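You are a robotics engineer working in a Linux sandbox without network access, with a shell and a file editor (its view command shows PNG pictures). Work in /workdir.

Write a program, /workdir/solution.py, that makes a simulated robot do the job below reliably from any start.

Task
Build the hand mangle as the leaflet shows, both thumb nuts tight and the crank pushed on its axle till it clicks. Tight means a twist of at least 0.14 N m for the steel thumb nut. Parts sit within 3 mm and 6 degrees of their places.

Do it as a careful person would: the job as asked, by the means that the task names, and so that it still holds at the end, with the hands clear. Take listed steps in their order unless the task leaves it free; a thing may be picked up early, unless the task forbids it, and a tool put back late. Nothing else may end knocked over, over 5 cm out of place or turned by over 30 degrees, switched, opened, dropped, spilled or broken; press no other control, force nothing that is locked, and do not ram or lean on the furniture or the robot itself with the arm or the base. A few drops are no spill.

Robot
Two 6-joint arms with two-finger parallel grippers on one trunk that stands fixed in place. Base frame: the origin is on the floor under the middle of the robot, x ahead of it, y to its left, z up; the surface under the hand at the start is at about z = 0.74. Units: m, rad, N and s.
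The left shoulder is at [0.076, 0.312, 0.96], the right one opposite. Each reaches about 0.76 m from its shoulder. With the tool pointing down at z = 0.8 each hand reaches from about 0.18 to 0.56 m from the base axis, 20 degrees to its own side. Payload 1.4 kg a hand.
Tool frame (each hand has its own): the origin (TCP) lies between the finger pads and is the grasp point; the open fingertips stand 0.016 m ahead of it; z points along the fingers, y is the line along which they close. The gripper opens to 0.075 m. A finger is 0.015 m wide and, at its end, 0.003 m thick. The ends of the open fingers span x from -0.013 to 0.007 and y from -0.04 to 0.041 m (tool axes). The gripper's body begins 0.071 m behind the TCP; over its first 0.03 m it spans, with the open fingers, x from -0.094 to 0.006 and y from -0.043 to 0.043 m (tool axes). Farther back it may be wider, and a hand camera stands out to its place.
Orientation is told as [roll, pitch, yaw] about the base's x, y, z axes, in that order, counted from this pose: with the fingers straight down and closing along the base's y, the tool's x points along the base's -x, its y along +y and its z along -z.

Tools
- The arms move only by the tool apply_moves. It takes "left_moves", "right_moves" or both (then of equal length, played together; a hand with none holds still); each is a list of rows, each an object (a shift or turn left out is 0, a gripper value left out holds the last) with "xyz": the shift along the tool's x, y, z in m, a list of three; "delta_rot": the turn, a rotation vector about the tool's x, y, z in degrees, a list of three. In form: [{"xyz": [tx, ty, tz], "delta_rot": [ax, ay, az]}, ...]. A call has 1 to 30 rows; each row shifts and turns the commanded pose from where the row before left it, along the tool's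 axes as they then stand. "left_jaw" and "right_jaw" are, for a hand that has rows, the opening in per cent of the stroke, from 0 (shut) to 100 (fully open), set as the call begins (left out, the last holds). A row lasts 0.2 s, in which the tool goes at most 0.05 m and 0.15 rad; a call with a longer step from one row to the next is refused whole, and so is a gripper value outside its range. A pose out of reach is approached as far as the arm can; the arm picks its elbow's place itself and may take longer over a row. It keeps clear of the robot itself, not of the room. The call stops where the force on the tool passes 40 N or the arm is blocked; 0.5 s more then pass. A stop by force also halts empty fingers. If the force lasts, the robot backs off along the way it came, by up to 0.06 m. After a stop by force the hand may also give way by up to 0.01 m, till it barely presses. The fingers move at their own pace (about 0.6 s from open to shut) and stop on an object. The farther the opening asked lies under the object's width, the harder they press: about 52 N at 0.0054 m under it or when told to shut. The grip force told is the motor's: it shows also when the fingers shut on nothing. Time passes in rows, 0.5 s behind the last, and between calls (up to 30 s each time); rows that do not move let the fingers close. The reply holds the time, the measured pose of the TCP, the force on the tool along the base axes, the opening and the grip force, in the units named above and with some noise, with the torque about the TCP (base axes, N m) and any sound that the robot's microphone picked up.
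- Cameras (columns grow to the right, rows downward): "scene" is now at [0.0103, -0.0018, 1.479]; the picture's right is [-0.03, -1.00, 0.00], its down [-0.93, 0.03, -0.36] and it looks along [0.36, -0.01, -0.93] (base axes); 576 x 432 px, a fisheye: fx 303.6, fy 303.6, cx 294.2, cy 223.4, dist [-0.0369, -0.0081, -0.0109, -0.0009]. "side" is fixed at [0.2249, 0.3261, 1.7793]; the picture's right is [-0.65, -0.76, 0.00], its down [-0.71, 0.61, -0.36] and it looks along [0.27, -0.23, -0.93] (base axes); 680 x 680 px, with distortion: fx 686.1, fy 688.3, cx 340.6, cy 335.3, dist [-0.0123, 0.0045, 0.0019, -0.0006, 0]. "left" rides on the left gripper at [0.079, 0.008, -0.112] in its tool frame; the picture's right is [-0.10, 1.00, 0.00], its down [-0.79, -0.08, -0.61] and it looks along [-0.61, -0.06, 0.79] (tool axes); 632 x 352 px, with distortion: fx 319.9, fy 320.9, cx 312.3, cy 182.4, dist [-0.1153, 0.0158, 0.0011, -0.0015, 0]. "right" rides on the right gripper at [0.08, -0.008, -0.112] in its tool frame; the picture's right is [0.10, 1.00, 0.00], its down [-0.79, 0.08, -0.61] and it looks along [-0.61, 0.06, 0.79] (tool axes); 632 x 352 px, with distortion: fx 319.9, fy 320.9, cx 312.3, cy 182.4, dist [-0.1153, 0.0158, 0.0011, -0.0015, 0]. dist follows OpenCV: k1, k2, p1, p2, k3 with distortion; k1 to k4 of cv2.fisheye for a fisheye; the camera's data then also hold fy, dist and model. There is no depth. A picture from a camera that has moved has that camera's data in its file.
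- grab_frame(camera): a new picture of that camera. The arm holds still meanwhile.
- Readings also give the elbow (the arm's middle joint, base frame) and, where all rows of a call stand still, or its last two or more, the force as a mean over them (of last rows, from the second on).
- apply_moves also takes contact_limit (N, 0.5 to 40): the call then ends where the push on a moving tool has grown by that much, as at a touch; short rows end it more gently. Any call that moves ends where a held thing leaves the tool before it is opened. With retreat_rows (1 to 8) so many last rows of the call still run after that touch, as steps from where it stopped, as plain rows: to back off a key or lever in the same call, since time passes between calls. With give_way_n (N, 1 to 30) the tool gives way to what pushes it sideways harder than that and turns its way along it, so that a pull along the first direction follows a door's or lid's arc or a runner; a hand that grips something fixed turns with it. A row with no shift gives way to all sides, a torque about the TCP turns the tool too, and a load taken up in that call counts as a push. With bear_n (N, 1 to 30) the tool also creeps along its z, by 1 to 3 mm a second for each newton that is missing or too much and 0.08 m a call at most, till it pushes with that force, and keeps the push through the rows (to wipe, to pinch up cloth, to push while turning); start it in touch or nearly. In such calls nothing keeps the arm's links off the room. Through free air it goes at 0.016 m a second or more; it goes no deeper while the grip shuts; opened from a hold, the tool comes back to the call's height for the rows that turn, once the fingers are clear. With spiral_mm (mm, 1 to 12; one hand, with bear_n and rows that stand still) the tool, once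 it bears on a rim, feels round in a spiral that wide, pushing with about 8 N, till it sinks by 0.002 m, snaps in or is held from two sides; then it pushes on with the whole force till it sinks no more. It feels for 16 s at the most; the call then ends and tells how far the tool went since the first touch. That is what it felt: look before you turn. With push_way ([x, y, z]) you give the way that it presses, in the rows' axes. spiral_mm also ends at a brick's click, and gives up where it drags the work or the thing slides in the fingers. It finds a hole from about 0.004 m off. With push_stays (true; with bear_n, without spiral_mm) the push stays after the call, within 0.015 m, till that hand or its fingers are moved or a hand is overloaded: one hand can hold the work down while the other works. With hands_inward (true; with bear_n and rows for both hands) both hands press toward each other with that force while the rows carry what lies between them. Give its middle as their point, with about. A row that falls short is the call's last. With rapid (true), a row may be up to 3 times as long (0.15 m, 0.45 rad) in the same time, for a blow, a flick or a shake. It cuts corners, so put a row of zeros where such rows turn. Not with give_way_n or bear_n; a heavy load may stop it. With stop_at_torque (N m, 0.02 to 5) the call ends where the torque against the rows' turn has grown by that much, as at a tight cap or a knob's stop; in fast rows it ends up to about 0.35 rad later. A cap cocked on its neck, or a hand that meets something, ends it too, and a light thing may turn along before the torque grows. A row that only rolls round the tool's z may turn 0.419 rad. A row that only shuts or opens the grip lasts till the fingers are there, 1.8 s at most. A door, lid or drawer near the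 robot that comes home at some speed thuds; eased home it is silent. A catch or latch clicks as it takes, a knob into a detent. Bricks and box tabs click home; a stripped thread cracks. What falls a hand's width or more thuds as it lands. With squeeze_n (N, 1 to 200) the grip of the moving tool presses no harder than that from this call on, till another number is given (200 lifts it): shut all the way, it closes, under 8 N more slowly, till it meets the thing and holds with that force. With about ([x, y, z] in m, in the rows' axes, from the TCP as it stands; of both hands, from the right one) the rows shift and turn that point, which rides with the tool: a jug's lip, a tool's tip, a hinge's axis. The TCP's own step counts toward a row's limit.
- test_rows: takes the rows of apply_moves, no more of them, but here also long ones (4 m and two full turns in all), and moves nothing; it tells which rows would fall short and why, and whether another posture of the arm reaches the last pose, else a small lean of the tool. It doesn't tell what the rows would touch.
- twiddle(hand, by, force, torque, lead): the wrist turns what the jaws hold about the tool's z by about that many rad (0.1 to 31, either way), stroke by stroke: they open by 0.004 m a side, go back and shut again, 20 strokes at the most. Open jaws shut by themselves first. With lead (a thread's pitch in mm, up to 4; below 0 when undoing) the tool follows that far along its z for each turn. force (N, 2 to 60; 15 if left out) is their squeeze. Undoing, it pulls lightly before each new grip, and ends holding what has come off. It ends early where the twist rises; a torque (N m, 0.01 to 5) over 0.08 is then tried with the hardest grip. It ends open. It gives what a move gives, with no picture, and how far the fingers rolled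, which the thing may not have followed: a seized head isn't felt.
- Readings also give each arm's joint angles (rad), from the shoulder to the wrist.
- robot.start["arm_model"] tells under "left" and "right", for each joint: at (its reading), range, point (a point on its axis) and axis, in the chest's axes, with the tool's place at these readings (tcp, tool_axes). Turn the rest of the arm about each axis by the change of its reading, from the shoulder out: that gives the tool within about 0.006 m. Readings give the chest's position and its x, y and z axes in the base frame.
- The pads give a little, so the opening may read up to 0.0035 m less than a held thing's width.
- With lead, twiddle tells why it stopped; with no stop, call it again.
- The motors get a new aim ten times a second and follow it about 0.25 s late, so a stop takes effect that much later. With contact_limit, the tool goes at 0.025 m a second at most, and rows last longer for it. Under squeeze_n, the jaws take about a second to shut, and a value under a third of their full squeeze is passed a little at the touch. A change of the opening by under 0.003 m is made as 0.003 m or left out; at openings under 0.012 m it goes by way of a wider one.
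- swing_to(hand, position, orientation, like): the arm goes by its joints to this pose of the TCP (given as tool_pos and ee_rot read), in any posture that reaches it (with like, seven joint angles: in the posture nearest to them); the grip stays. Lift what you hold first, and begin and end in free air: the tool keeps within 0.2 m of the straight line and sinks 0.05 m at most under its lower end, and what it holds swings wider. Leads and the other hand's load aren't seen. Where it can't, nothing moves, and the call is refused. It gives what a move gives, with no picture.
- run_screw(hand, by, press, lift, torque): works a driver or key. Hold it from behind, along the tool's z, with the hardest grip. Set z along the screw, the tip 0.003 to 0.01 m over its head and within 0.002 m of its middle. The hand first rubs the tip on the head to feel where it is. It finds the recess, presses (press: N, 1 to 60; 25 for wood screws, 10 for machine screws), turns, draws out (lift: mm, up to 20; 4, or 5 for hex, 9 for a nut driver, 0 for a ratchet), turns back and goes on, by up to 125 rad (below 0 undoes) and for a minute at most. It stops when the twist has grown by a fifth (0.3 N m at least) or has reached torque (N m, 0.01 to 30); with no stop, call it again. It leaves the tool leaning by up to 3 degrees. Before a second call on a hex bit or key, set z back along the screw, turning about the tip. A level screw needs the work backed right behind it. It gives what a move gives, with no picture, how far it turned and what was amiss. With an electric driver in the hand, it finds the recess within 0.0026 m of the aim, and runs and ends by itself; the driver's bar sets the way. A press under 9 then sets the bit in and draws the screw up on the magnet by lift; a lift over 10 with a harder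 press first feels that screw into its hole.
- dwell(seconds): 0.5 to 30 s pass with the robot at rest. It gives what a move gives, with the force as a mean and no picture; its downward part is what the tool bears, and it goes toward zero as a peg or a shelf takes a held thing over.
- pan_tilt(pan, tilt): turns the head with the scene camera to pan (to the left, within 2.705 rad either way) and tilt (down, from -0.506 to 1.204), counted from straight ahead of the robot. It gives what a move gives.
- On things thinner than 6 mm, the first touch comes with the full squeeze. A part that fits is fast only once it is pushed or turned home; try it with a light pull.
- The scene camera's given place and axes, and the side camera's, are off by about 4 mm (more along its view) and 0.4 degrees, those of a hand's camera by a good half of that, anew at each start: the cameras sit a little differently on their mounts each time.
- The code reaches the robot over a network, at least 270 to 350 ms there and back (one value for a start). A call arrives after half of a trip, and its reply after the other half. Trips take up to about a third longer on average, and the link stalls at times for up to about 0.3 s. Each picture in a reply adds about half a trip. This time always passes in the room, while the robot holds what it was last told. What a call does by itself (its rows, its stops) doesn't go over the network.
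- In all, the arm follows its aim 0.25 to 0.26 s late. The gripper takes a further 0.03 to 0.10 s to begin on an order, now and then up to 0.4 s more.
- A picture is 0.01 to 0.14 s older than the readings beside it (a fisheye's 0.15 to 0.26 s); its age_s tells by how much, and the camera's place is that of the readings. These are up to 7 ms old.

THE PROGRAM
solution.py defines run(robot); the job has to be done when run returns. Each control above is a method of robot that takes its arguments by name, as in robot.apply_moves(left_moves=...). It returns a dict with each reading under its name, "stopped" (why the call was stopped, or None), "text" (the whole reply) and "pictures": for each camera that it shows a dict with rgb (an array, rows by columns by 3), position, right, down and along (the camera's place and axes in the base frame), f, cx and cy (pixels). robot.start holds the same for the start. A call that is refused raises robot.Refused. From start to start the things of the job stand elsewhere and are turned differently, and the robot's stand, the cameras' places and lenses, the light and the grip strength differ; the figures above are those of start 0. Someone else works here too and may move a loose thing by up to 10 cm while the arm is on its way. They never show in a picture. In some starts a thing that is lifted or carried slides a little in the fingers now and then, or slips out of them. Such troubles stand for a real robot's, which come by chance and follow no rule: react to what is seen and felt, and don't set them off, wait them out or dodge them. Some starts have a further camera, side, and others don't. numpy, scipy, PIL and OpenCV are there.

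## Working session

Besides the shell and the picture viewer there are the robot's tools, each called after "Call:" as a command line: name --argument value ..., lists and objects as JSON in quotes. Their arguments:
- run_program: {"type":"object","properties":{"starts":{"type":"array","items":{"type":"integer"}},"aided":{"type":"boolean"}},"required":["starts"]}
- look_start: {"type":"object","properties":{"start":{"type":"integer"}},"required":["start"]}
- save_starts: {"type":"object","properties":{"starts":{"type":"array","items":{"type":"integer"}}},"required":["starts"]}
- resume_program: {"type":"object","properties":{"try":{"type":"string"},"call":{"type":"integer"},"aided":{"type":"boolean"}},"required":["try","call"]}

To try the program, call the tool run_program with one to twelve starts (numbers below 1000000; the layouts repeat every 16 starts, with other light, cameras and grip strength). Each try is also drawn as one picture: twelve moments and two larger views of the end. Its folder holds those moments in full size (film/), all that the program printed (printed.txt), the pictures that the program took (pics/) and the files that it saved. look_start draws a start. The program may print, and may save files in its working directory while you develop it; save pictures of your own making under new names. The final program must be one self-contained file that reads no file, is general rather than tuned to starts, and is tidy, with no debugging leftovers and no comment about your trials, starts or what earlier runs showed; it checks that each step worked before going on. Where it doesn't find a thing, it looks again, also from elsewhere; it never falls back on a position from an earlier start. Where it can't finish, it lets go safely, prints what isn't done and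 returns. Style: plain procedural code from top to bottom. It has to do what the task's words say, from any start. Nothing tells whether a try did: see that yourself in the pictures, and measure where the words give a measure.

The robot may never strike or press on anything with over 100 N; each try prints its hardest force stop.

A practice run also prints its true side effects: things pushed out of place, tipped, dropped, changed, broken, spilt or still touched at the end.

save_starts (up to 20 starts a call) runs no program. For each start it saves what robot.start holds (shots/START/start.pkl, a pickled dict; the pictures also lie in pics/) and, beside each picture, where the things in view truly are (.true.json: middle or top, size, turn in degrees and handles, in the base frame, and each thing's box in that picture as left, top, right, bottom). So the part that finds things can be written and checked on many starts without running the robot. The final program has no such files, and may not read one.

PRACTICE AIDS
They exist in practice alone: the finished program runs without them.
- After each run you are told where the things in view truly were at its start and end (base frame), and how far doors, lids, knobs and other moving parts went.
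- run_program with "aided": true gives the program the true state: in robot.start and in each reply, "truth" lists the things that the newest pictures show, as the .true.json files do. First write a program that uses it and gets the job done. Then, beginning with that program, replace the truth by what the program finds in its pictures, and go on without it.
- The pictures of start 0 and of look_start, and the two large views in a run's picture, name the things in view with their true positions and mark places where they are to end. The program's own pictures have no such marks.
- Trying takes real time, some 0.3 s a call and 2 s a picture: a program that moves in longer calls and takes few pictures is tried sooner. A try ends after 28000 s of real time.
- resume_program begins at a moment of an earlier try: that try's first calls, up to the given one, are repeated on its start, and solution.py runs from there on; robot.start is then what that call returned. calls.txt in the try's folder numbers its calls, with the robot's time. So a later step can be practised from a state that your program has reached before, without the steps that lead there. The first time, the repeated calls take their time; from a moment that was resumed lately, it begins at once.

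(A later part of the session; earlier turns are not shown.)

```bash
cd /workdir && cat src/d_spotting.py
```

```text
# ---------------------------------------------------------------- spotting things by colour and outline

# Red over green, blue over green and brightness, as logarithms against the board's brown: mean and spread.
COLOURS = dict(
    brown=((0, 0, -.1), (.07, .09, .4)), wood=((-.05, -.14, .5), (.09, .1, .3)), red=((.78, 0, 0), (.2, .16, .6)),
    brass=((.15, -.75, 0), (.16, .27, .6)), black=((-.19, .16, -.9), (.09, .09, .4)),
    steel=((-.24, .18, .4), (.09, .09, .6)), grey=((-.25, .2, .2), (.09, .09, .4)),
    cream=((-.23, .08, .85), (.08, .09, .25)),
    blue=((-.65, .6, 0), (.2, .2, .6)), green=((-.72, -.08, -.3), (.2, .15, .6)))
ON_FLAT = np.array([1, 1, .05, .05, .05, 1])
BEARINGS = unit(np.random.default_rng(0).normal(size=(6000, 3)))
BEARINGS = BEARINGS[peaks(np.zeros(len(BEARINGS)), BEARINGS, .17, 400)]
templates = {}


def evenly(weights, count):
    total = np.cumsum(weights)
    return np.searchsorted(total, (np.arange(count) + .5) / count * total[-1])


def template(kind):
    """For each bearing: points on the shape's visible edges, on its main colour and just around it, with directions."""
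    if kind not in templates:
        body, rng, rows = SHAPES[kind], np.random.default_rng(0), []
        colour, E = body['pieces'][0]['colour'], body['edges']
        faces = np.concatenate([c['faces'] for c in body['pieces'] if c['colour'] == colour])
        normals = np.cross(faces[:, 1] - faces[:, 0], faces[:, 2] - faces[:, 0])
        chosen = evenly(np.linalg.norm(normals, axis=1), 400)
        surface, normals = np.einsum('ni,nij->nj', rng.dirichlet([1, 1, 1], 400), faces[chosen]), unit(normals[chosen])
        normals *= np.sign(outside(body['pieces'], surface + 1e-4 * normals))[:, None]
        cloud = rng.choice(SKIN[kind], 300) + rng.normal(size=(300, 3)) * 4 * MM
        for eye in body['mid'] + .25 * BEARINGS:
            posed = [(body, shift(-eye))]
            i = facing_edges(body, eye)
            i = i[~hidden(E[i, :3] - eye, posed)]
            i = i[evenly(edge_weight(E[i], eye) * E[i, 14] * np.linalg.norm(np.cross(E[i, 3:6], unit(E[i, :3] - eye)), axis=1), 56)]
            j = evenly(~hidden(surface - eye, posed) * np.abs(normals @ unit(eye - body['mid'])) + 1e-9, 16)
            rows.append(np.vstack([E[i, :3], surface[j], cloud[evenly(~hidden(3 * (cloud - eye), posed), 16)],
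                                   E[i, 3:6], unit(E[i, 6:9] + E[i, 9:12]), normals[j]]))
        H = ConvexHull(body['V'])
        sides = np.diff(H.points[H.simplices], axis=1)
        area = np.linalg.norm(np.cross(sides[:, 0], sides[:, 1]), axis=1)
        templates[kind] = dict(points=np.array(rows, np.float32), colour=colour, feet=H.equations[evenly(area, 200), :3],
                               skin=skin(body['pieces'], max(3, body['radius'] / MM / 8)))
    return templates[kind]


def tint(pic, colour):
    """How likely each pixel is to have that colour rather than the board's or the table's."""
    if 'shades' not in pic:
        r, g, b = np.log(cv2.GaussianBlur(np.float32(pic['rgb']), (0, 0), .8) + 10).transpose(2, 0, 1)
        shades = np.dstack([r - g, b - g, (r + g + b) / 3])
        C = move(inv(camera(pic)), grid(np.arange(-240, 95, 10), np.arange(-375, 355, 10), [0]) * MM)
        C = C[in_picture(pic, C)]
        C = C[~hidden(C, bodies(pic).values())]
        if len(C) > 20:
            world['brown'] = np.median(sample(shades, project(pic, C)), axis=0)
        pic['shades'] = np.float16(shades - world['brown'])
    shades, likely = np.float32(pic['shades']), {}
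    for name in {colour, 'brown', 'wood'}:
        mean, sigma = np.float32(COLOURS[name])
        likely[name] = np.exp(np.square(shades - mean) @ (-.5 / sigma ** 2))
    return likely[colour] / (sum(likely.values()) + .02)


def ground_spots(pic):
    """Every other pixel, where its ray meets the work's level, how far off, and whether a part could lie there."""
    if 'spots' not in pic:
        rows, columns = pic['rgb'].shape[:2]
        uv, view = grid(np.arange(0, rows, 2), np.arange(0, columns, 2))[:, ::-1], camera(pic)
        C = np.c_[(uv - [pic['cx'], pic['cy']]) / pic['f'], np.ones(len(uv))]
        for _ in range(6):
            C[:, :2] += (uv - project(pic, C)) / pic['f']
        depth = (view[2, 3] - .01) / np.maximum(-C @ view[2, :3], 1e-3)
        spots = move(view, C * depth[:, None])
        on_board = ground_gaps(move(view, C * (depth * view[2, 3] / (view[2, 3] - .01))[:, None])) < .005
        possible = (on_board | (np.abs(move(inv(table()), spots)[:, :2] + [.025, 0]) < [.285, .56]).all(1)) & (depth < .5)
        possible &= ~hidden(C * depth[:, None], [(dict(pieces=[LEAFLET]), inv(view) @ table())])
        masks = [cv2.resize(np.uint8(mask.reshape(-1, columns // 2)), (columns, rows)) for mask in (possible, on_board)]
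        pic['spots'] = np.int16(uv), np.float32(spots), np.float32(depth), *masks
    return pic['spots']


def unclaimed(pic, colour, but, lying=True):
    """Two maps of a colour's tint where no known shape accounts for it; the second also leaves out the table's."""
    claimed = np.zeros(pic['rgb'].shape[:2], np.uint8)
    alike = dict(steel=('grey', 'cream', 'black'), grey=('steel', 'cream', 'black'), brass=('wood',)).get(colour, ()) + (colour,)
    for name, (body, M) in bodies(pic).items():
        for c in body['pieces'] if name != but and name not in lost() else ():
            C = move(M, np.vstack([c['V'], c['faces'].mean(1)]))
            if (c['colour'] in alike or name not in ('board', *KINDS)) and C[:, 2].min() > 0:
                cv2.fillConvexPoly(claimed, cv2.convexHull(project(pic, C).clip(-4000, 4000).astype(np.int32)), 1)
    possible, on_board = ground_spots(pic)[3:]
    tinted = tint(pic, colour) * (possible if lying else 1) * (127 - 102 * cv2.dilate(claimed, np.ones((5, 5))))
    return np.pad(np.uint8([tinted, tinted * (on_board if colour == 'wood' else 1)]), ((0, 0), (1, 1), (1, 1)))


def posed_template(pic, kind, M):
    """For poses M in the camera's frame: the template's points, its edges' directions and the points' weights."""
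    M = M.astype(np.float32)
    rows = template(kind)['points'][((inv(M)[:, :3, 3] - SHAPES[kind]['mid']) @ BEARINGS.T).argmax(1)]
    rows = rows @ M[:, :3, :3].transpose(0, 2, 1)
    return rows[:, :88] + M[:, None, :3, 3], rows[:, 88:144], lit(rows[:, 144:] @ pic['up'])


def likeness(pic, kind, M, colours, width):
    """For poses M in the camera's frame: how well edges are found, and the colour within and around the shape."""
    C, along, weights = posed_template(pic, kind, M)
    normal = (along * C[:, :56, 2:] - C[:, :56] * along[..., 2:])[..., 1::-1] * np.float32([1, -1])
    uv = project(pic, C)
    return (support(widened(pic, width), direction_bins(normal), uv[:, :56], weights[:, :56] if template(kind)['colour'] in GLOSSY else None),
            support(colours, 0, uv[:, 56:72], weights[:, 56:]), support(colours, 1, uv[:, 72:]))


def ground_gaps(P):
    """The height of points over table, board or base."""
    x, y = P[..., 0] / MM, P[..., 1] / MM
    on_board = (x > BOARD_X[0]) & (x < BOARD_X[1]) & (y > BOARD_Y[0]) & (y < BOARD_Y[1])
    return P[..., 2] - np.where((x > -75) & (x < 44) & (np.abs(y) < 129), BASE_TOP, np.where(on_board, 0, TABLE_Z)) * MM


def borne(point):
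    """Whether the board or the table is under a point."""
    return ground_gaps(point * [1, 1, 0]) < .005 or move(inv(table()), point)[0] > TABLE_X * MM


def settled(kind, T, eye, points):
    """The poses T moved along the line of sight until they rest on the ground."""
    sight = move(T, SHAPES[kind]['mid']) - eye
    for _ in range(2):
        T = shift(sight * (ground_gaps(move(T, points)).min(1) / np.maximum(-sight[:, 2], .02)).clip(-.5, .5)[:, None]) @ T
    return T


def wobble(kind, T):
    """How far a pose is from resting on points all round its middle (m)."""
    P = move(T, template(kind)['skin'])
    gaps, aside = ground_gaps(P), (P - P.mean(0)) @ turns(EZ, 12)[:, :3, 0].T
    return (np.abs(gaps)[:, None] + .5 * np.maximum(-aside, 0)).min(0).max()


def usual_foot(kind):
    return EX if kind == 'crank' else -EZ


def usualness(kind, T, flat):
    return flat * np.where(T[..., 2, :3] @ usual_foot(kind) < -.99, .12, .05)


def scattered(pic, kind, colours, count, rng):
    """Resting poses drawn where the picture has the shape's colour, and which of them lie flat."""
    body = SHAPES[kind]
    uv, spots, depth = ground_spots(pic)[:3]
    blobs = np.stack([cv2.blur((.4 * colours[0] + .6 * colours[1]) / 127, (size, size)) for size in (9, 15, 25, 41)])
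    weight = blobs[np.digitize(min(body['radius'], .02) * pic['f'] / depth, (12, 20, 32)), uv[:, 1] + 1, uv[:, 0] + 1]
    if weight.max() < .25:
        return None, None
    spots = spots[evenly((weight * (weight > .2)) ** 3 * np.minimum(depth, .5) ** 2, count)]
    flat = rng.random(count) < (.35 if body['radius'] < .03 else .9)
    feet = np.where(flat[:, None], rng.choice(template(kind)['feet'], count), unit(rng.normal(size=(count, 3))))
    feet[flat & (rng.random(count) < .5)] = usual_foot(kind)
    axis = unit(np.cross(feet, -EZ) + 1e-9 * EX)
    R = turn(EZ, rng.uniform(0, 2 * np.pi, count)) @ spin(axis * np.arccos(-feet[:, 2:].clip(-1, 1)))
    anchor = rng.choice(SKIN[kind], count) if body['radius'] > .03 else body['mid']
    return shift(spots) @ R @ shift(-anchor), flat


def scene_of(pic, name, lying=True):
    """A picture made ready for the search for one thing."""
    return dict(pic=pic, kind=KINDS[name], view=camera_on(pic, carrier_of(pic, name), world['X']),
                colours=unclaimed(pic, template(KINDS[name])['colour'], name, lying),
                others={key: item for key, item in bodies(pic).items() if key not in (name, *lost())})


def bred(scene, T, freedom, rng, resting):
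    """Breeds poses, each free along the axes it is given in, toward those that look like the picture."""
    pic, kind, view = scene['pic'], scene['kind'], scene['view']
    body, points = SHAPES[kind], template(kind)['skin']
    points = points[ConvexHull(points).vertices][:60] if resting else None
    for width in (11, 9, 7, 5, 5, 3):
        T = settled(kind, T, view[:3, 3], points) if resting else T
        edges, within, around = np.hstack([likeness(pic, kind, batch, scene['colours'], width)
                                           for batch in np.array_split(inv(view) @ T, len(T) // 500 + 1)])
        score = edges + .4 * within - .3 * around + .4 * usualness(kind, T, freedom[:, 3] == 0)
        mids, size = move(T, body['mid']), body['radius']
        best = peaks(score, np.c_[mids / size, T[:, :3, 2], np.abs(T[:, :3, 0]), freedom[:, 3]], width / 40, 24)
        if width > 3:
            best = np.repeat(best, 50)
            step = width / 3 * np.linalg.norm(mids[best] - view[:3, 3], axis=1)[:, None] / pic['f']
            x = rng.normal(size=(len(best), 6)) * step * np.r_[1, 1, 1, np.ones(3) * 1.5 / size] * freedom[best]
            x[::50] = 0
            T, freedom = shift(mids[best]) @ twist(x) @ shift(-mids[best]) @ T[best], freedom[best]
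    return T[best[:8]], freedom[best[:8]]


def fit_one(scenes, T, sigma):
    """Fits one thing to pictures from the guess T. Returns pose, match and amount."""
    body, guess = SHAPES[scenes[0]['kind']], T
    prior = np.linalg.inv(own_doubt(scenes[0]['kind'], T, sigma))
    for k, reach in enumerate((4, 3, 2, 1.5)):
        poses = [inv(scene['view']) @ T for scene in scenes]
        if k % 2 == 0:
            seen = [visible_edges(scene['pic'], {**scene['others'], 'it': (body, M)}, ['it']) for scene, M in zip(scenes, poses)]
        if not any(seen):
            return T, 0, 0
        terms = [edge_terms(scene['pic'], body, M, edges['it'], reach) for scene, M, edges in zip(scenes, poses, seen) if edges]
        terms, x, off = [np.concatenate(column) for column in zip(*terms)], np.zeros(6), untwist(inv(guess) @ T)
        for _ in range(3):
            H, b, match = edge_evidence(terms, x, reach)
            x = np.linalg.solve(H + prior, b - prior @ off)
        T = T @ twist(x)
    return T, match, terms[3].sum()


def judged(scenes, T, sigma):
    """Fits a thing from the guess T. Returns the pose, a rating (about 1 if it is there) and that rating's weight."""
    T, match, amount = fit_one(scenes, T, sigma)
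    tints, shown = [], []
    for scene in scenes:
        pic, colours = scene['pic'], scene['colours']
        C, along, weights = (part[0] for part in posed_template(pic, scene['kind'], (inv(scene['view']) @ T)[None]))
        uv, clear = project(pic, C), in_picture(pic, C) & ~hidden(C * .97, scene['others'].values())
        tints.append(.4 * support(colours, 0, uv[56:72], weights[56:] * clear[56:72] + 1e-3) -
                     .3 * support(colours, 1, uv[72:], clear[72:] + 1e-3))
        shown.append(clear[:56].mean() + 1e-3)
    return T, match + np.average(tints, weights=shown), max(shown) ** 2 * min(np.sqrt(amount / 60), 1.5)


def spot(scene):
    """The likeliest resting places of a thing in a picture: (rating, pose, spread, bonus for a likely pose)."""
    kind, rng = scene['kind'], np.random.default_rng(0)
    T, flat = scattered(scene['pic'], kind, scene['colours'], 14000, rng)
    if T is None:
        return []
    found = []
    for T, freedom in zip(*bred(scene, T, np.where(flat[:, None], [1, 1, 0, 0, 0, 1], 1.), rng, True)):
        flat = freedom[3] == 0
        sigma = spread(2, 2 / SHAPES[kind]['radius']) * (ON_FLAT if flat else 1)
        T, rating, weight = judged([scene], T, sigma)
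        T = settled(kind, T[None], scene['view'][:3, 3], template(kind)['skin'])[0]
        bonus = usualness(kind, T, flat) - np.clip(30 * (wobble(kind, T) - .0015), 0, .15)
        found.append(((rating + bonus - .7) * weight, T, sigma, bonus))
    return found


def discover(name, pictures):
    """Takes a thing to lie where the pictures speak for it most, if anywhere. Returns the weight of their word."""
    kind, options = KINDS[name], []
    things.pop(name, None)
    scenes = [scene_of(pic, name) for pic in pictures]
    for pic, scene in zip(pictures, scenes):
        if name not in pic:
            pic[name] = spot(scene)
            shrink(pic)
        options += [option for option in pic[name] if option[0] > -.05]
    others = [(ROOM, table())] + [(shape_of(other), own_pose(other)) for other, thing in things.items() if not thing['hand']]
    options = [option for option in options if clearance(option[1], balls(SKIN[kind], 0), others, .001) > -.004 and
               borne(move(option[1], SHAPES[kind]['mid']))]
    if not options:
        return 0
    places = np.array([np.r_[move(T, SHAPES[kind]['mid']) * 50, T[:3, 2], np.abs(T[:3, 0])] for rating, T, sigma, bonus in options])
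    votes = []
    for i in peaks(np.array([option[0] for option in options]), places, .12, 10):
        rating, T, sigma, bonus = options[i]
        fits = [judged([scene], T, sigma / 2) for scene in scenes]
        misses = sum(missed == kind and np.linalg.norm(place - move(T, SHAPES[kind]['mid'])) < .02 for missed, place in world['misses'])
        votes.append((sum((rating + bonus - .7) * weight for fit, rating, weight in fits) - .3 * misses, T, sigma))
    vote, T, sigma = max(votes, key=lambda option: option[0])
    if vote > .05:
        put(name, T, sigma)
    return vote


def retrace(pictures, name, sigma, least_weight=.15, least_rating=.55):
    """Searches round a thing's believed pose for a better one, if enough of it is in view.
    Returns its rating and that rating's weight."""
    thing, T, rng = things[name], own_pose(name), np.random.default_rng(0)
    scenes = [scene_of(pic, name, False) for pic in pictures]
    rating, weight = judged(scenes, T, spread(.3, 3))[1:]
    if weight < least_weight:
        return rating, weight
    trials = about(move(T, shape_of(name)['mid']), twist(rng.normal(size=(5000, 6)) * sigma)) @ T
    freedom = np.tile(sigma / np.repeat([sigma[:3].max(), sigma[3:].max()], 3), (len(trials), 1))
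    fits = [judged(scenes, guess, sigma / 3) for scene in scenes for guess in bred(scene, trials, freedom, rng, False)[0][:4]]
    fit = max(fits, key=lambda fit: fit[1] - (fit[2] < .6 * weight))
    if fit[1] > max(rating + .08, least_rating) and fit[2] > .6 * weight:
        T, rating, weight = fit
        put(name, T, sigma / 5, thing['hand'], thing['seat'])
    return rating, weight


def confirm(pictures, name, sigma):
    """How well pictures show a thing, and on how many edges; if not well, after a search round its pose."""
    before = things[name]
    if any(match < .6 and amount > 5 for match, amount in (pic['matches'].get(name, (0, 0)) for pic in pictures)):
        retrace(pictures, name, sigma)
    if things[name] is not before:
        for pic in pictures:
            digest(pic)
    return agreement({k: pic['matches'].get(name, (0, 0)) for k, pic in enumerate(pictures)}, range(len(pictures)), 0)


def choose(pictures, name, alternatives):
    """Takes a thing to be turned by that one of the alternatives which the pictures show best."""
    scenes, thing = [scene_of(pic, name, False) for pic in pictures], things[name]
    fits = [judged(scenes, T, spread(1.5, 40)) for T in own_pose(name) @ alternatives]
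    put(name, max(fits, key=lambda fit: (fit[1] - .4) * fit[2])[0], spread(1, 20), thing['hand'], thing['seat'])


def doubt(name):
    """Gives up where a thing was thought to be, so that it is sought anew."""
    world['misses'].append((KINDS[name], middle(name)))
    del things[name]
    album.clear()


def loose():
    return [name for name, thing in things.items() if not thing['hand'] and thing['seat'] is None and name != 'base']


def shrink(pic):
    """Drops a picture's maps that are quickly made again."""
    for key in [key for key in pic if key[0] == 'wide']:
        del pic[key]


def look(robot, hand):
    """Takes a picture with a hand and learns from it. A loose thing that is not where it was is sought, or forgotten."""
    pic = digest(take_picture(robot, hand))
    if pic['sound']:
        album[:] = album[-13:] + [pic]
        for name in loose():
            match, amount = pic['matches'].get(name, (1, 0))
            if match < .45 and amount > 12:
                rating, weight = retrace([pic], name, spread(4, 4 / shape_of(name)['radius']) * ON_FLAT, .35, .72)
                if rating < .65 and weight > .5:
                    album[:], T = [pic], own_pose(name)
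                    if discover(name, album) < .2:
                        put(name, T, spread(2, 2 / shape_of(name)['radius']) * ON_FLAT)
                        if rating < .45:
                            del things[name]
    shrink(pic)
    return pic
```

```bash
cd /workdir && cat src/e_moving.py
```

```text
# ---------------------------------------------------------------- keeping clear

def balls(points, radius):
    points = np.reshape(points, (-1, 3))
    return np.c_[points, np.full(len(points), radius * MM)]


BODY_BALLS = np.vstack([
    balls(grid(np.linspace(-84, -3, 6), np.linspace(-35, 35, 6), [-77]) * MM, 12),
    balls(grid([-72, -44, -16], [-22, 0, 22], [-98]) * MM, 24), balls(grid([-44], [0], [-125]) * MM, 38),
    balls(grid([-44], [0], [-165, -220]) * MM, 54), balls(grid(np.arange(0, 70, 16), [0], [-122]) * MM, 17),
    balls(grid([82], [0], [-120]) * MM, 25)])
FINGER_BALLS = {s: np.vstack([balls(skin(FINGERS[s]['pieces'][:1], 4.5), 0), balls(skin(FINGERS[s]['pieces'][1:], 11), 1)])
                for s in BOTH}


def finger_balls(opening):
    return np.vstack([FINGER_BALLS[s] + [0, s * opening / 2, 0, 0] for s in BOTH])


def hand_balls(opening):
    return np.vstack([BODY_BALLS, finger_balls(opening)])


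def laden_balls(hand):
    name, B = held(hand), hand_balls(arms[hand]['opening'])
    return np.vstack([B, balls(move(own_pose(name), SKIN[KINDS[name]]), 0)]) if name else B


def finger_bodies(opening, T=at()):
    return [(FINGERS[s], T @ shift(EY * s * opening / 2)) for s in BOTH]


def arm_bodies(hand, q=None):
    """An arm's shapes, posed on the board."""
    T, elbow = tool(hand, q), chain(hand, arms[hand]['q'] if q is None else q)[0]
    return [(PALM, T), (WRIST, T), (FOREARM, stand() @ elbow), *finger_bodies(arms[hand]['opening'], T)]


def arm_zone(hand, q=None):
    """The room that the other arm has to leave to this one."""
    return [(HAND_ZONE, tool(hand, q)), arm_bodies(hand, q)[2]]


def obstacles(hand):
    """All that a hand has to keep clear of, but the other arm."""
    posed = dict(room=(ROOM, table()), trunk=(TRUNK, stand()), board=(SHAPES['board'], at()))
    posed.update({name: (bulk_of(name), where(name)) for name, thing in things.items() if thing['hand'] != hand})
    if len(things) < len(KINDS):
        posed.update({name: (bulk_of(name), T) for name, T in lost().items()}, unknown=(UNKNOWN, at()))
    return list(posed.values())


def clearance(T, B, posed, far=.03):
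    """For each pose T: the gap between the balls B, carried by it, and the posed shapes (at most far)."""
    if np.size(T) / 16 * len(B) > 3e5:
        halves = np.array_split(np.reshape(T, (-1, 4, 4)), 2)
        return np.concatenate([clearance(half, B, posed, far) for half in halves]).reshape(np.shape(T)[:-2])
    P = np.ascontiguousarray(move(np.reshape(T, (-1, 4, 4)), B[:, :3]).reshape(-1, 3).T, np.float32)
    radius = np.tile(B[:, 3], len(P.T) // len(B)).astype(np.float32)
    gap = np.full(len(radius), far)

    def near(i, V):
        low, high = V.min(0) - far, V.max(0) + far
        for k in (2, 1, 0):
            i = i[np.abs(P[k, i] - (low[k] + high[k]) / 2) < (high[k] - low[k]) / 2 + radius[i]]
        return i

    everywhere = np.arange(len(radius))
    for body, M in posed:
        some = near(everywhere, move(M, body['V']))
        for c in body['pieces'] if len(some) else ():
            i = near(some, move(M, c['V']))
            gap[i] = np.minimum(gap[i], outside([c], move(inv(M), P[:, i].T)) - radius[i])
    return gap.reshape(np.shape(T)[:-2] + (len(B),)).min(-1)


def luck(hand, T):
    """For tool poses: 1, but less near those at which something has gone wrong before."""
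    factor = np.ones(T.shape[:-2])
    for F in [F for failed, F in world['failed'] if failed == hand]:
        apart = np.linalg.norm((T - F)[..., :3, 3], axis=-1) / .05 + np.linalg.norm((T - F)[..., :3, :3], axis=(-2, -1)) / .6
        factor *= 1 - .8 * np.exp(-apart ** 2)
    return factor


def shun():
    """Remembers that something went wrong at the tool pose that was last aimed for."""
    world['failed'] += [world['intent']] if world['intent'] else []
    world['intent'] = None


# ---------------------------------------------------------------- moving the arms
# The joints are soft and have friction, so each trails its command by a lag that depends on the way it last moved.

WIND_UP = np.array([8, 20, 20, 14, 10, 10]) * 1e-3
WEIGHTS = dict(frame=1.7, lower_roller=3.3, upper_roller=3.4, bar=1.)


class Stopped(Exception):
    """A move ended early."""


TROUBLES = Stopped, LookupError, ValueError  # the latter two: a thing was lost from sight, or no way was found


def note(reply):
    for hand, arm in arms.items():
        arm.update(q=inverse(hand, read_tool(reply, hand))[0], opening=reply[hand + '_opening'])
    world['clicks'] += any(sound in str(reply.get('heard')) for sound in ('click', 'snap'))
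    return reply


def strides(hand, path):
    T = forward(hand, path)
    return untwist(inv(T[:-1]) @ T[1:])


def lengths(steps, shift_per_row, turn_per_row):
    return np.maximum(np.linalg.norm(steps[:, :3], axis=1) / shift_per_row, np.linalg.norm(steps[:, 3:], axis=1) / turn_per_row)


def between(path, s):
    return np.array([np.interp(s, np.arange(len(path)), column) for column in np.transpose(path)]).T


def rows_along(hand, path):
    """Rows that take the command along a path. The robot rounds each row, and the next one makes up for that."""
    T, rows = forward(hand, arms[hand]['aim']), []
    for goal in forward(hand, path):
        x = untwist(inv(T) @ goal)
        xyz, degrees = x[:3].round(4), (x[3:] / DEG).round(2)
        rows.append(dict(xyz=xyz.tolist(), delta_rot=degrees.tolist()))
        T = T @ twist(np.r_[xyz, degrees * DEG])
    arms[hand]['aim'] = inverse(hand, T)[0]
    return rows


def play(robot, aims, strict=True, **options):
    """Commands joint angles, a row at a time; aims holds a path for each hand that moves.
    Unless strict, the move may end where the robot holds the arm back from itself."""
    paths = {hand: np.vstack([arms[hand]['aim'], np.clip(path, Q_LOW + .005, Q_HIGH - .005)]) for hand, path in aims.items()}
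    cuts = np.max([lengths(strides(hand, path), .045, .14) for hand, path in paths.items()], axis=0).astype(int) + 1
    s = np.cumsum(np.repeat(1 / cuts, cuts))
    for first in range(0, len(s), 30):
        rows = {hand + '_moves': rows_along(hand, between(path, s[first:first + 30])) for hand, path in paths.items()}
        reply = note(robot.apply_moves(**rows, **options))
        if reply['stopped'] or 'out of reach' in reply['text']:
            for hand in aims:
                lose_aim(hand)
            if reply['stopped'] or strict:
                raise Stopped(reply['stopped'] or 'held back')
            break
    return reply


def play_together(robot, paths):
    count = max(len(path) for path in paths.values())
    return play(robot, {hand: between(path, np.linspace(0, len(path) - 1, count)) for hand, path in paths.items()})


def relax(hand):
    """The command under which the arm stays where it is without pressing on anything."""
    return arms[hand]['q'] - arms[hand]['lag'].mean(0)


def burden(hand, q):
    """What to add to the command for the arm to bear the thing that it holds."""
    name = held(hand)
    if not name:
        return 0
    return jacobian(hand, q, move(own_pose(name), shape_of(name)['mid']))[..., 2, :] * WEIGHTS.get(KINDS[name], .4) / STIFFNESS


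def lose_aim(hand):
    arms[hand].update(aim=relax(hand) + burden(hand, arms[hand]['q']), adrift=True)


def regain_aim(robot, hand):
    """After a call that moved the command by itself, sets it anew. The hand has to be in free air."""
    arm = arms[hand]
    if arm['adrift']:
        T = forward(hand, arm['aim'])
        with contextlib.suppress(robot.Refused):
            note(robot.swing_to(hand=hand, position=T[:3, 3].tolist(), like=np.insert(arm['aim'], 2, 0).tolist(),
                                orientation=Rotation.from_matrix((T @ DOWN)[:3, :3]).as_euler('xyz').tolist()))
            arm['adrift'] = False


def paced(hand, corners, speed=.03):
    """Rows along straight lines in the joints, with a gentle start and end; speed is in m a row."""
    dense = between(corners, np.linspace(0, len(corners) - 1, 20 * len(corners) - 19))
    s = np.r_[0, np.cumsum(lengths(strides(hand, dense), speed, speed * 4.2) + 1e-9)]
    count = int(s[-1]) + 2
    pace = np.cumsum(np.minimum(np.minimum(np.arange(count), np.arange(count)[::-1]) + 1, 2))
    return between(dense, np.interp(pace / pace[-1] * s[-1], s, np.arange(len(dense))))


def ahead_of(hand, path):
    """The commands under which the readings follow the path; also each joint's last way and how far it went so."""
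    arm = arms[hand]
    way = (arm['aim'] > relax(hand) + burden(hand, arm['q'])).astype(int)
    turned_at, extreme, aims = arm['q'].copy(), arm['q'].copy(), []
    for q in path:
        onward = (q - extreme) * (2 * way - 1)
        turning = onward < -1e-3
        way = np.where(turning, 1 - way, way)
        turned_at, extreme = np.where(turning, extreme, turned_at), np.where(turning | (onward > 0), q, extreme)
        aims.append(q - arm['lag'][way, np.arange(6)])
    return np.array(aims) + burden(hand, path), way, np.abs(extreme - turned_at)


def glide(robot, hand, path, **options):
    """Leads the readings along a path through free air, and learns the joints' lag from that."""
    arm = arms[hand]
    if (np.minimum(path - Q_LOW, Q_HIGH - path) < -.04).any():
        raise Stopped('out of reach')
    aims, way, run = ahead_of(hand, path)
    play(robot, {hand: np.vstack([aims, aims[-1]])}, **options)
    if np.abs(arm['q'] - path[-1]).max() > .08:
        lose_aim(hand)
        raise Stopped('off course')
    j = np.flatnonzero(run > .7 * WIND_UP)
    usual = USUAL_LAG[way[j], j]
    arm['lag'][way[j], j] = np.clip((arm['q'] - arm['aim'] + burden(hand, arm['q']))[j], usual - .03, usual + .03)


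def line(hand, start, end, step):
    """The joints' rows for a straight move of the tool."""
    x = untwist(inv(start) @ end)
    count = int(lengths(x[None], step, step * 6)[0]) + 1
    return joints(hand, start @ twist(np.outer(np.arange(1, count + 1) / count, x)))[0]


def run_up(hand, T, way, run):
    """A path that ends with a straight run to T along the way, and in which every joint arrives with its known lag."""
    start = shift(-way * run) @ T
    first, second, last = joints(hand, np.array([shift(-way * .009) @ start, start, T]))[0]
    sense = np.where(last - second > -1e-3, 1, -1)
    wound = second - sense * np.maximum(sense * (second - first), WIND_UP - np.abs(last - second))
    return np.vstack([paced(hand, [arms[hand]['q'], wound], .012), between([wound, second], [.33, .67, 1]),
                      line(hand, start, T, max(.003, run / 6))])


def raised(q, angle):
    """The arm lifted at the shoulder and, if it is folded, at the elbow; the tool still points about the same way."""
    elbow = np.clip(q[2] - 1.7, 0, .8)
    return np.clip(q + angle * np.array([0, -1, -elbow, 1 + elbow, 0, 0]), Q_LOW + .05, Q_HIGH - .05)


def sampled(hand, corners, step):
    """Joint angles along straight lines in the joints, the tool going about step from one to the next."""
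    dense = between(corners, np.linspace(0, len(corners) - 1, 20 * len(corners) - 19))
    s = np.r_[0, np.cumsum(lengths(strides(hand, dense), step, step * 8) + 1e-9)]
    return between(dense, np.interp(np.linspace(0, s[-1], int(s[-1]) + 3), s, np.arange(len(dense))))


def way_costs(hand, ways, step):
    """What each way costs, by its length and by how near it comes to anything."""
    runs, B = [sampled(hand, way, step) for way in ways], laden_balls(hand)
    T = tool(hand, np.vstack(runs))
    gaps = clearance(T, np.vstack([B[:len(BODY_BALLS)], B[len(BODY_BALLS)::2]]), obstacles(hand) + arm_zone(OTHER[hand]))
    return np.array([step * (1 + 2 * (np.maximum(.028 - gap, 0) / .01) ** 2).sum() + max(min(gap[0], gap[-1], .012) - gap.min(), 0) / .004
                     for gap in np.split(gaps, np.cumsum([len(run) for run in runs])[:-1])])


def route(hand, goal):
    """Corners of the cheapest clear way in the joints from here to the goal."""
    q, lifts = arms[hand]['q'], np.array([0, .08, .17, .28, .42, .6])
    ways = np.array([[q, raised(q, a), raised(goal, b), goal] for a, b in grid(lifts, lifts) if abs(a - b) < .45])
    ways = ways[np.argsort(way_costs(hand, ways, .04))[:6]]
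    return ways[way_costs(hand, ways, .008).argmin()]


def park_pose(hand):
    return inverse(hand, at(300, 520 * SIDE[hand], 1010) @ turn(EZ, .6 * SIDE[hand]) @ turn(EY, -.3) @ DOWN)[0]


def park(robot, hand):
    if np.abs(arms[hand]['q'] - park_pose(hand)).max() > .2:
        regain_aim(robot, hand)
        glide(robot, hand, paced(hand, route(hand, park_pose(hand))))


def travel(robot, hand, goal):
    """Takes a hand to the joint angles goal. The other one makes way, unless it is at work."""
    if not arms[OTHER[hand]]['busy'] and not held(OTHER[hand]):
        park(robot, OTHER[hand])
    regain_aim(robot, hand)
    glide(robot, hand, paced(hand, route(hand, goal)))
    if np.abs(arms[hand]['lag'] - USUAL_LAG).max() > .014:  # the command may not be where it is thought to be
        arms[hand]['lag'] = USUAL_LAG.copy()
        lose_aim(hand)
    regain_aim(robot, hand)


def jaw(hand, opening):
    return {hand + '_jaw': float(np.clip(opening / .075, 0, 1) * 100)}


def set_jaws(robot, hand, opening, rows=2, **options):
    return play(robot, {hand: [arms[hand]['aim']] * rows}, **jaw(hand, opening), **options)


def straight(robot, hand, T, step=.012):
    """Moves the tool straight toward T, as far as the arm can."""
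    aims = ahead_of(hand, line(hand, tool(hand), T, step))[0]
    play(robot, {hand: np.vstack([aims, aims[-1]])}, strict=False)


def miss(hand, T, point=(0, 0, 0)):
    """How far a point of the tool is from where it would be at the tool pose T."""
    return move(tool(hand), point) - move(T, point)


def arrive(robot, hand, T):
    """Comes to T along the fingers, and does so again while the readings show the fingertips beside it."""
    for _ in range(3):
        glide(robot, hand, run_up(hand, T, T[:3, 2], .02))
        if np.linalg.norm(np.cross(miss(hand, T, .01 * EZ), T[:3, 2])) < .0015:
            break


def pressing(hand, q, force, point=(0, 0, 0)):
    """What to add to the command at the joint angles q for a point of the tool to press with a force (board's axes)."""
    return force @ stand()[:3, :3] @ jacobian(hand, q, point)[..., :3, :] / STIFFNESS


def pushing(hand, T, force, point=(0, 0, 0), step=.005):
    """The commands for a straight move to T at whose end a point of the tool presses with a force."""
    aims = ahead_of(hand, line(hand, tool(hand), T, step))[0]
    aims = aims[np.minimum(np.arange(max(len(aims), 4) + 1), len(aims) - 1)] + pressing(hand, arms[hand]['q'], force, point)
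    return aims + np.outer([.75, .5, .25] + [0] * (len(aims) - 3), arms[hand]['aim'] - aims[0])


# ---------------------------------------------------------------- looking from somewhere

def viewpoints(hand, target, distance, posed):
    """Places from which a hand's camera has a point in the part of its picture that the fingers leave free.
    Returns their tool poses and joint angles, how well each can be taken, and bearing, elevation, distance and pan."""
    toward = target - move(stand(), [.06, .3 * SIDE[hand], .96])
    looks = grid(np.arange(-80, 81, 20) * DEG, np.array([15, 28, 41, 55, 70]) * DEG, [.85, 1, 1.25], np.array([0, -22, 22]) * DEG)
    aside, elevation, far, pan = looks.T
    sight = turn(EZ, np.arctan2(toward[1], toward[0]) + aside) @ turn(EY, elevation) @ pose(np.array([[0, 0, 1], [1, 0, 0], [0, 1, 0]]))
    T = shift(target) @ sight @ shift(np.outer(-far * distance, EZ)) @ turn(EY, pan) @ turn(EX, -15 * DEG) @ inv(arms[hand]['eye'])
    q, room = joints(hand, T, False)
    near = np.argsort(-room)[:max((room > .05).sum(), 10)]
    gap = clearance(T[near], np.vstack([hand_balls(arms[hand]['opening']), finger_balls(0)]), posed)
    worth = (30 * np.minimum(room[near] - .15, 0) + 300 * (gap - .03) - 50 * ((room[near] < .05) | (gap < .012)) -
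             10 * np.maximum(q[near, 0] - .8, 0) + 8 * (luck(hand, T[near]) - 1))
    return T[near], q[near], worth - .1 * np.abs(q[near] - arms[hand]['q']).sum(1), looks[near]


def look_from(robot, hand, q):
    """Takes an empty hand to the joint angles q and shuts the fingers, which then hide least, once they have been sighted."""
    world['intent'] = hand, tool(hand, q)
    travel(robot, hand, q)
    opening = 0 if arms[hand]['sighted'] else .075
    if abs(arms[hand]['opening'] - opening) > .01:
        set_jaws(robot, hand, opening, 4)


def view(robot, target, distance=.25, hands=tuple(SIDE), askew=0):
    """Looks at a point from a good place; askew (rad) asks for a view more from one side."""
    best = []
    for hand in hands:
        T, q, worth, looks = viewpoints(hand, target, distance, obstacles(hand))
        aside, elevation, far, pan = looks.T
        rays = target + unit((T @ arms[hand]['eye'])[:, :3, 3] - target)[:, None] * np.arange(.05, .2, .01)[:, None]
        score = (worth + 80 * clearance(shift(rays), balls(np.zeros(3), 0), obstacles(hand), .012).min(1) -
                 (aside - askew) ** 2 - 3 * (elevation - 55 * DEG) ** 2 - 8 * (far - 1) ** 2 - 4 * pan ** 2 -
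                 2 * np.linalg.norm(target - move(stand(), [.06, .3 * SIDE[hand], .75])))
        best.append((score.max(), hand, q[score.argmax()]))
    score, hand, q = max(best, key=lambda option: option[0])
    look_from(robot, hand, q)
    return look(robot, hand)


def imagined(hand, T):
    """Stands in for the picture that a hand would take with its tool at T."""
    view = T @ arms[hand]['eye']
    return dict(arms[hand]['lens'], hand=hand, view=view, up=view[2, :3], other_arm=arm_bodies(OTHER[hand]),
                opening=arms[hand]['opening'] if held(hand) else 0)


def telling_points(name):
    """The points of a thing whose places matter: of a round one, those on its axis."""
    V, axis = shape_of(name)['V'], AXIS.get(KINDS[name])
    return V if axis is None else np.outer(V @ axis, axis)


def vantage(hand, name, target, known, posed):
    """Where a hand's camera adds most to what is known of a thing's twist: that view's score, and the joint angles."""
    T, q, worth, looks = viewpoints(hand, target, .22 + shape_of(name)['radius'] / 3, posed)
    V = telling_points(name)
    A = np.concatenate([np.broadcast_to(np.eye(3), (len(V), 3, 3)), np.cross(np.eye(3)[:, None], V).transpose(1, 2, 0)], 2)
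    lever, prior = np.einsum('nij,nik->jk', A, A) / len(V), np.diag(spread(4, 100) ** -2.)
    chosen = peaks(worth - 3 * looks[:, 2], looks * [1, 1, 0, 1], .3, 40)
    doubts = [np.trace(np.linalg.solve(prior + (known + insight(imagined(hand, T[i]), name)) / 4, lever)) for i in chosen]
    score = .3 * worth[chosen] - np.log(doubts)
    return score.max(), q[chosen[score.argmax()]]
```

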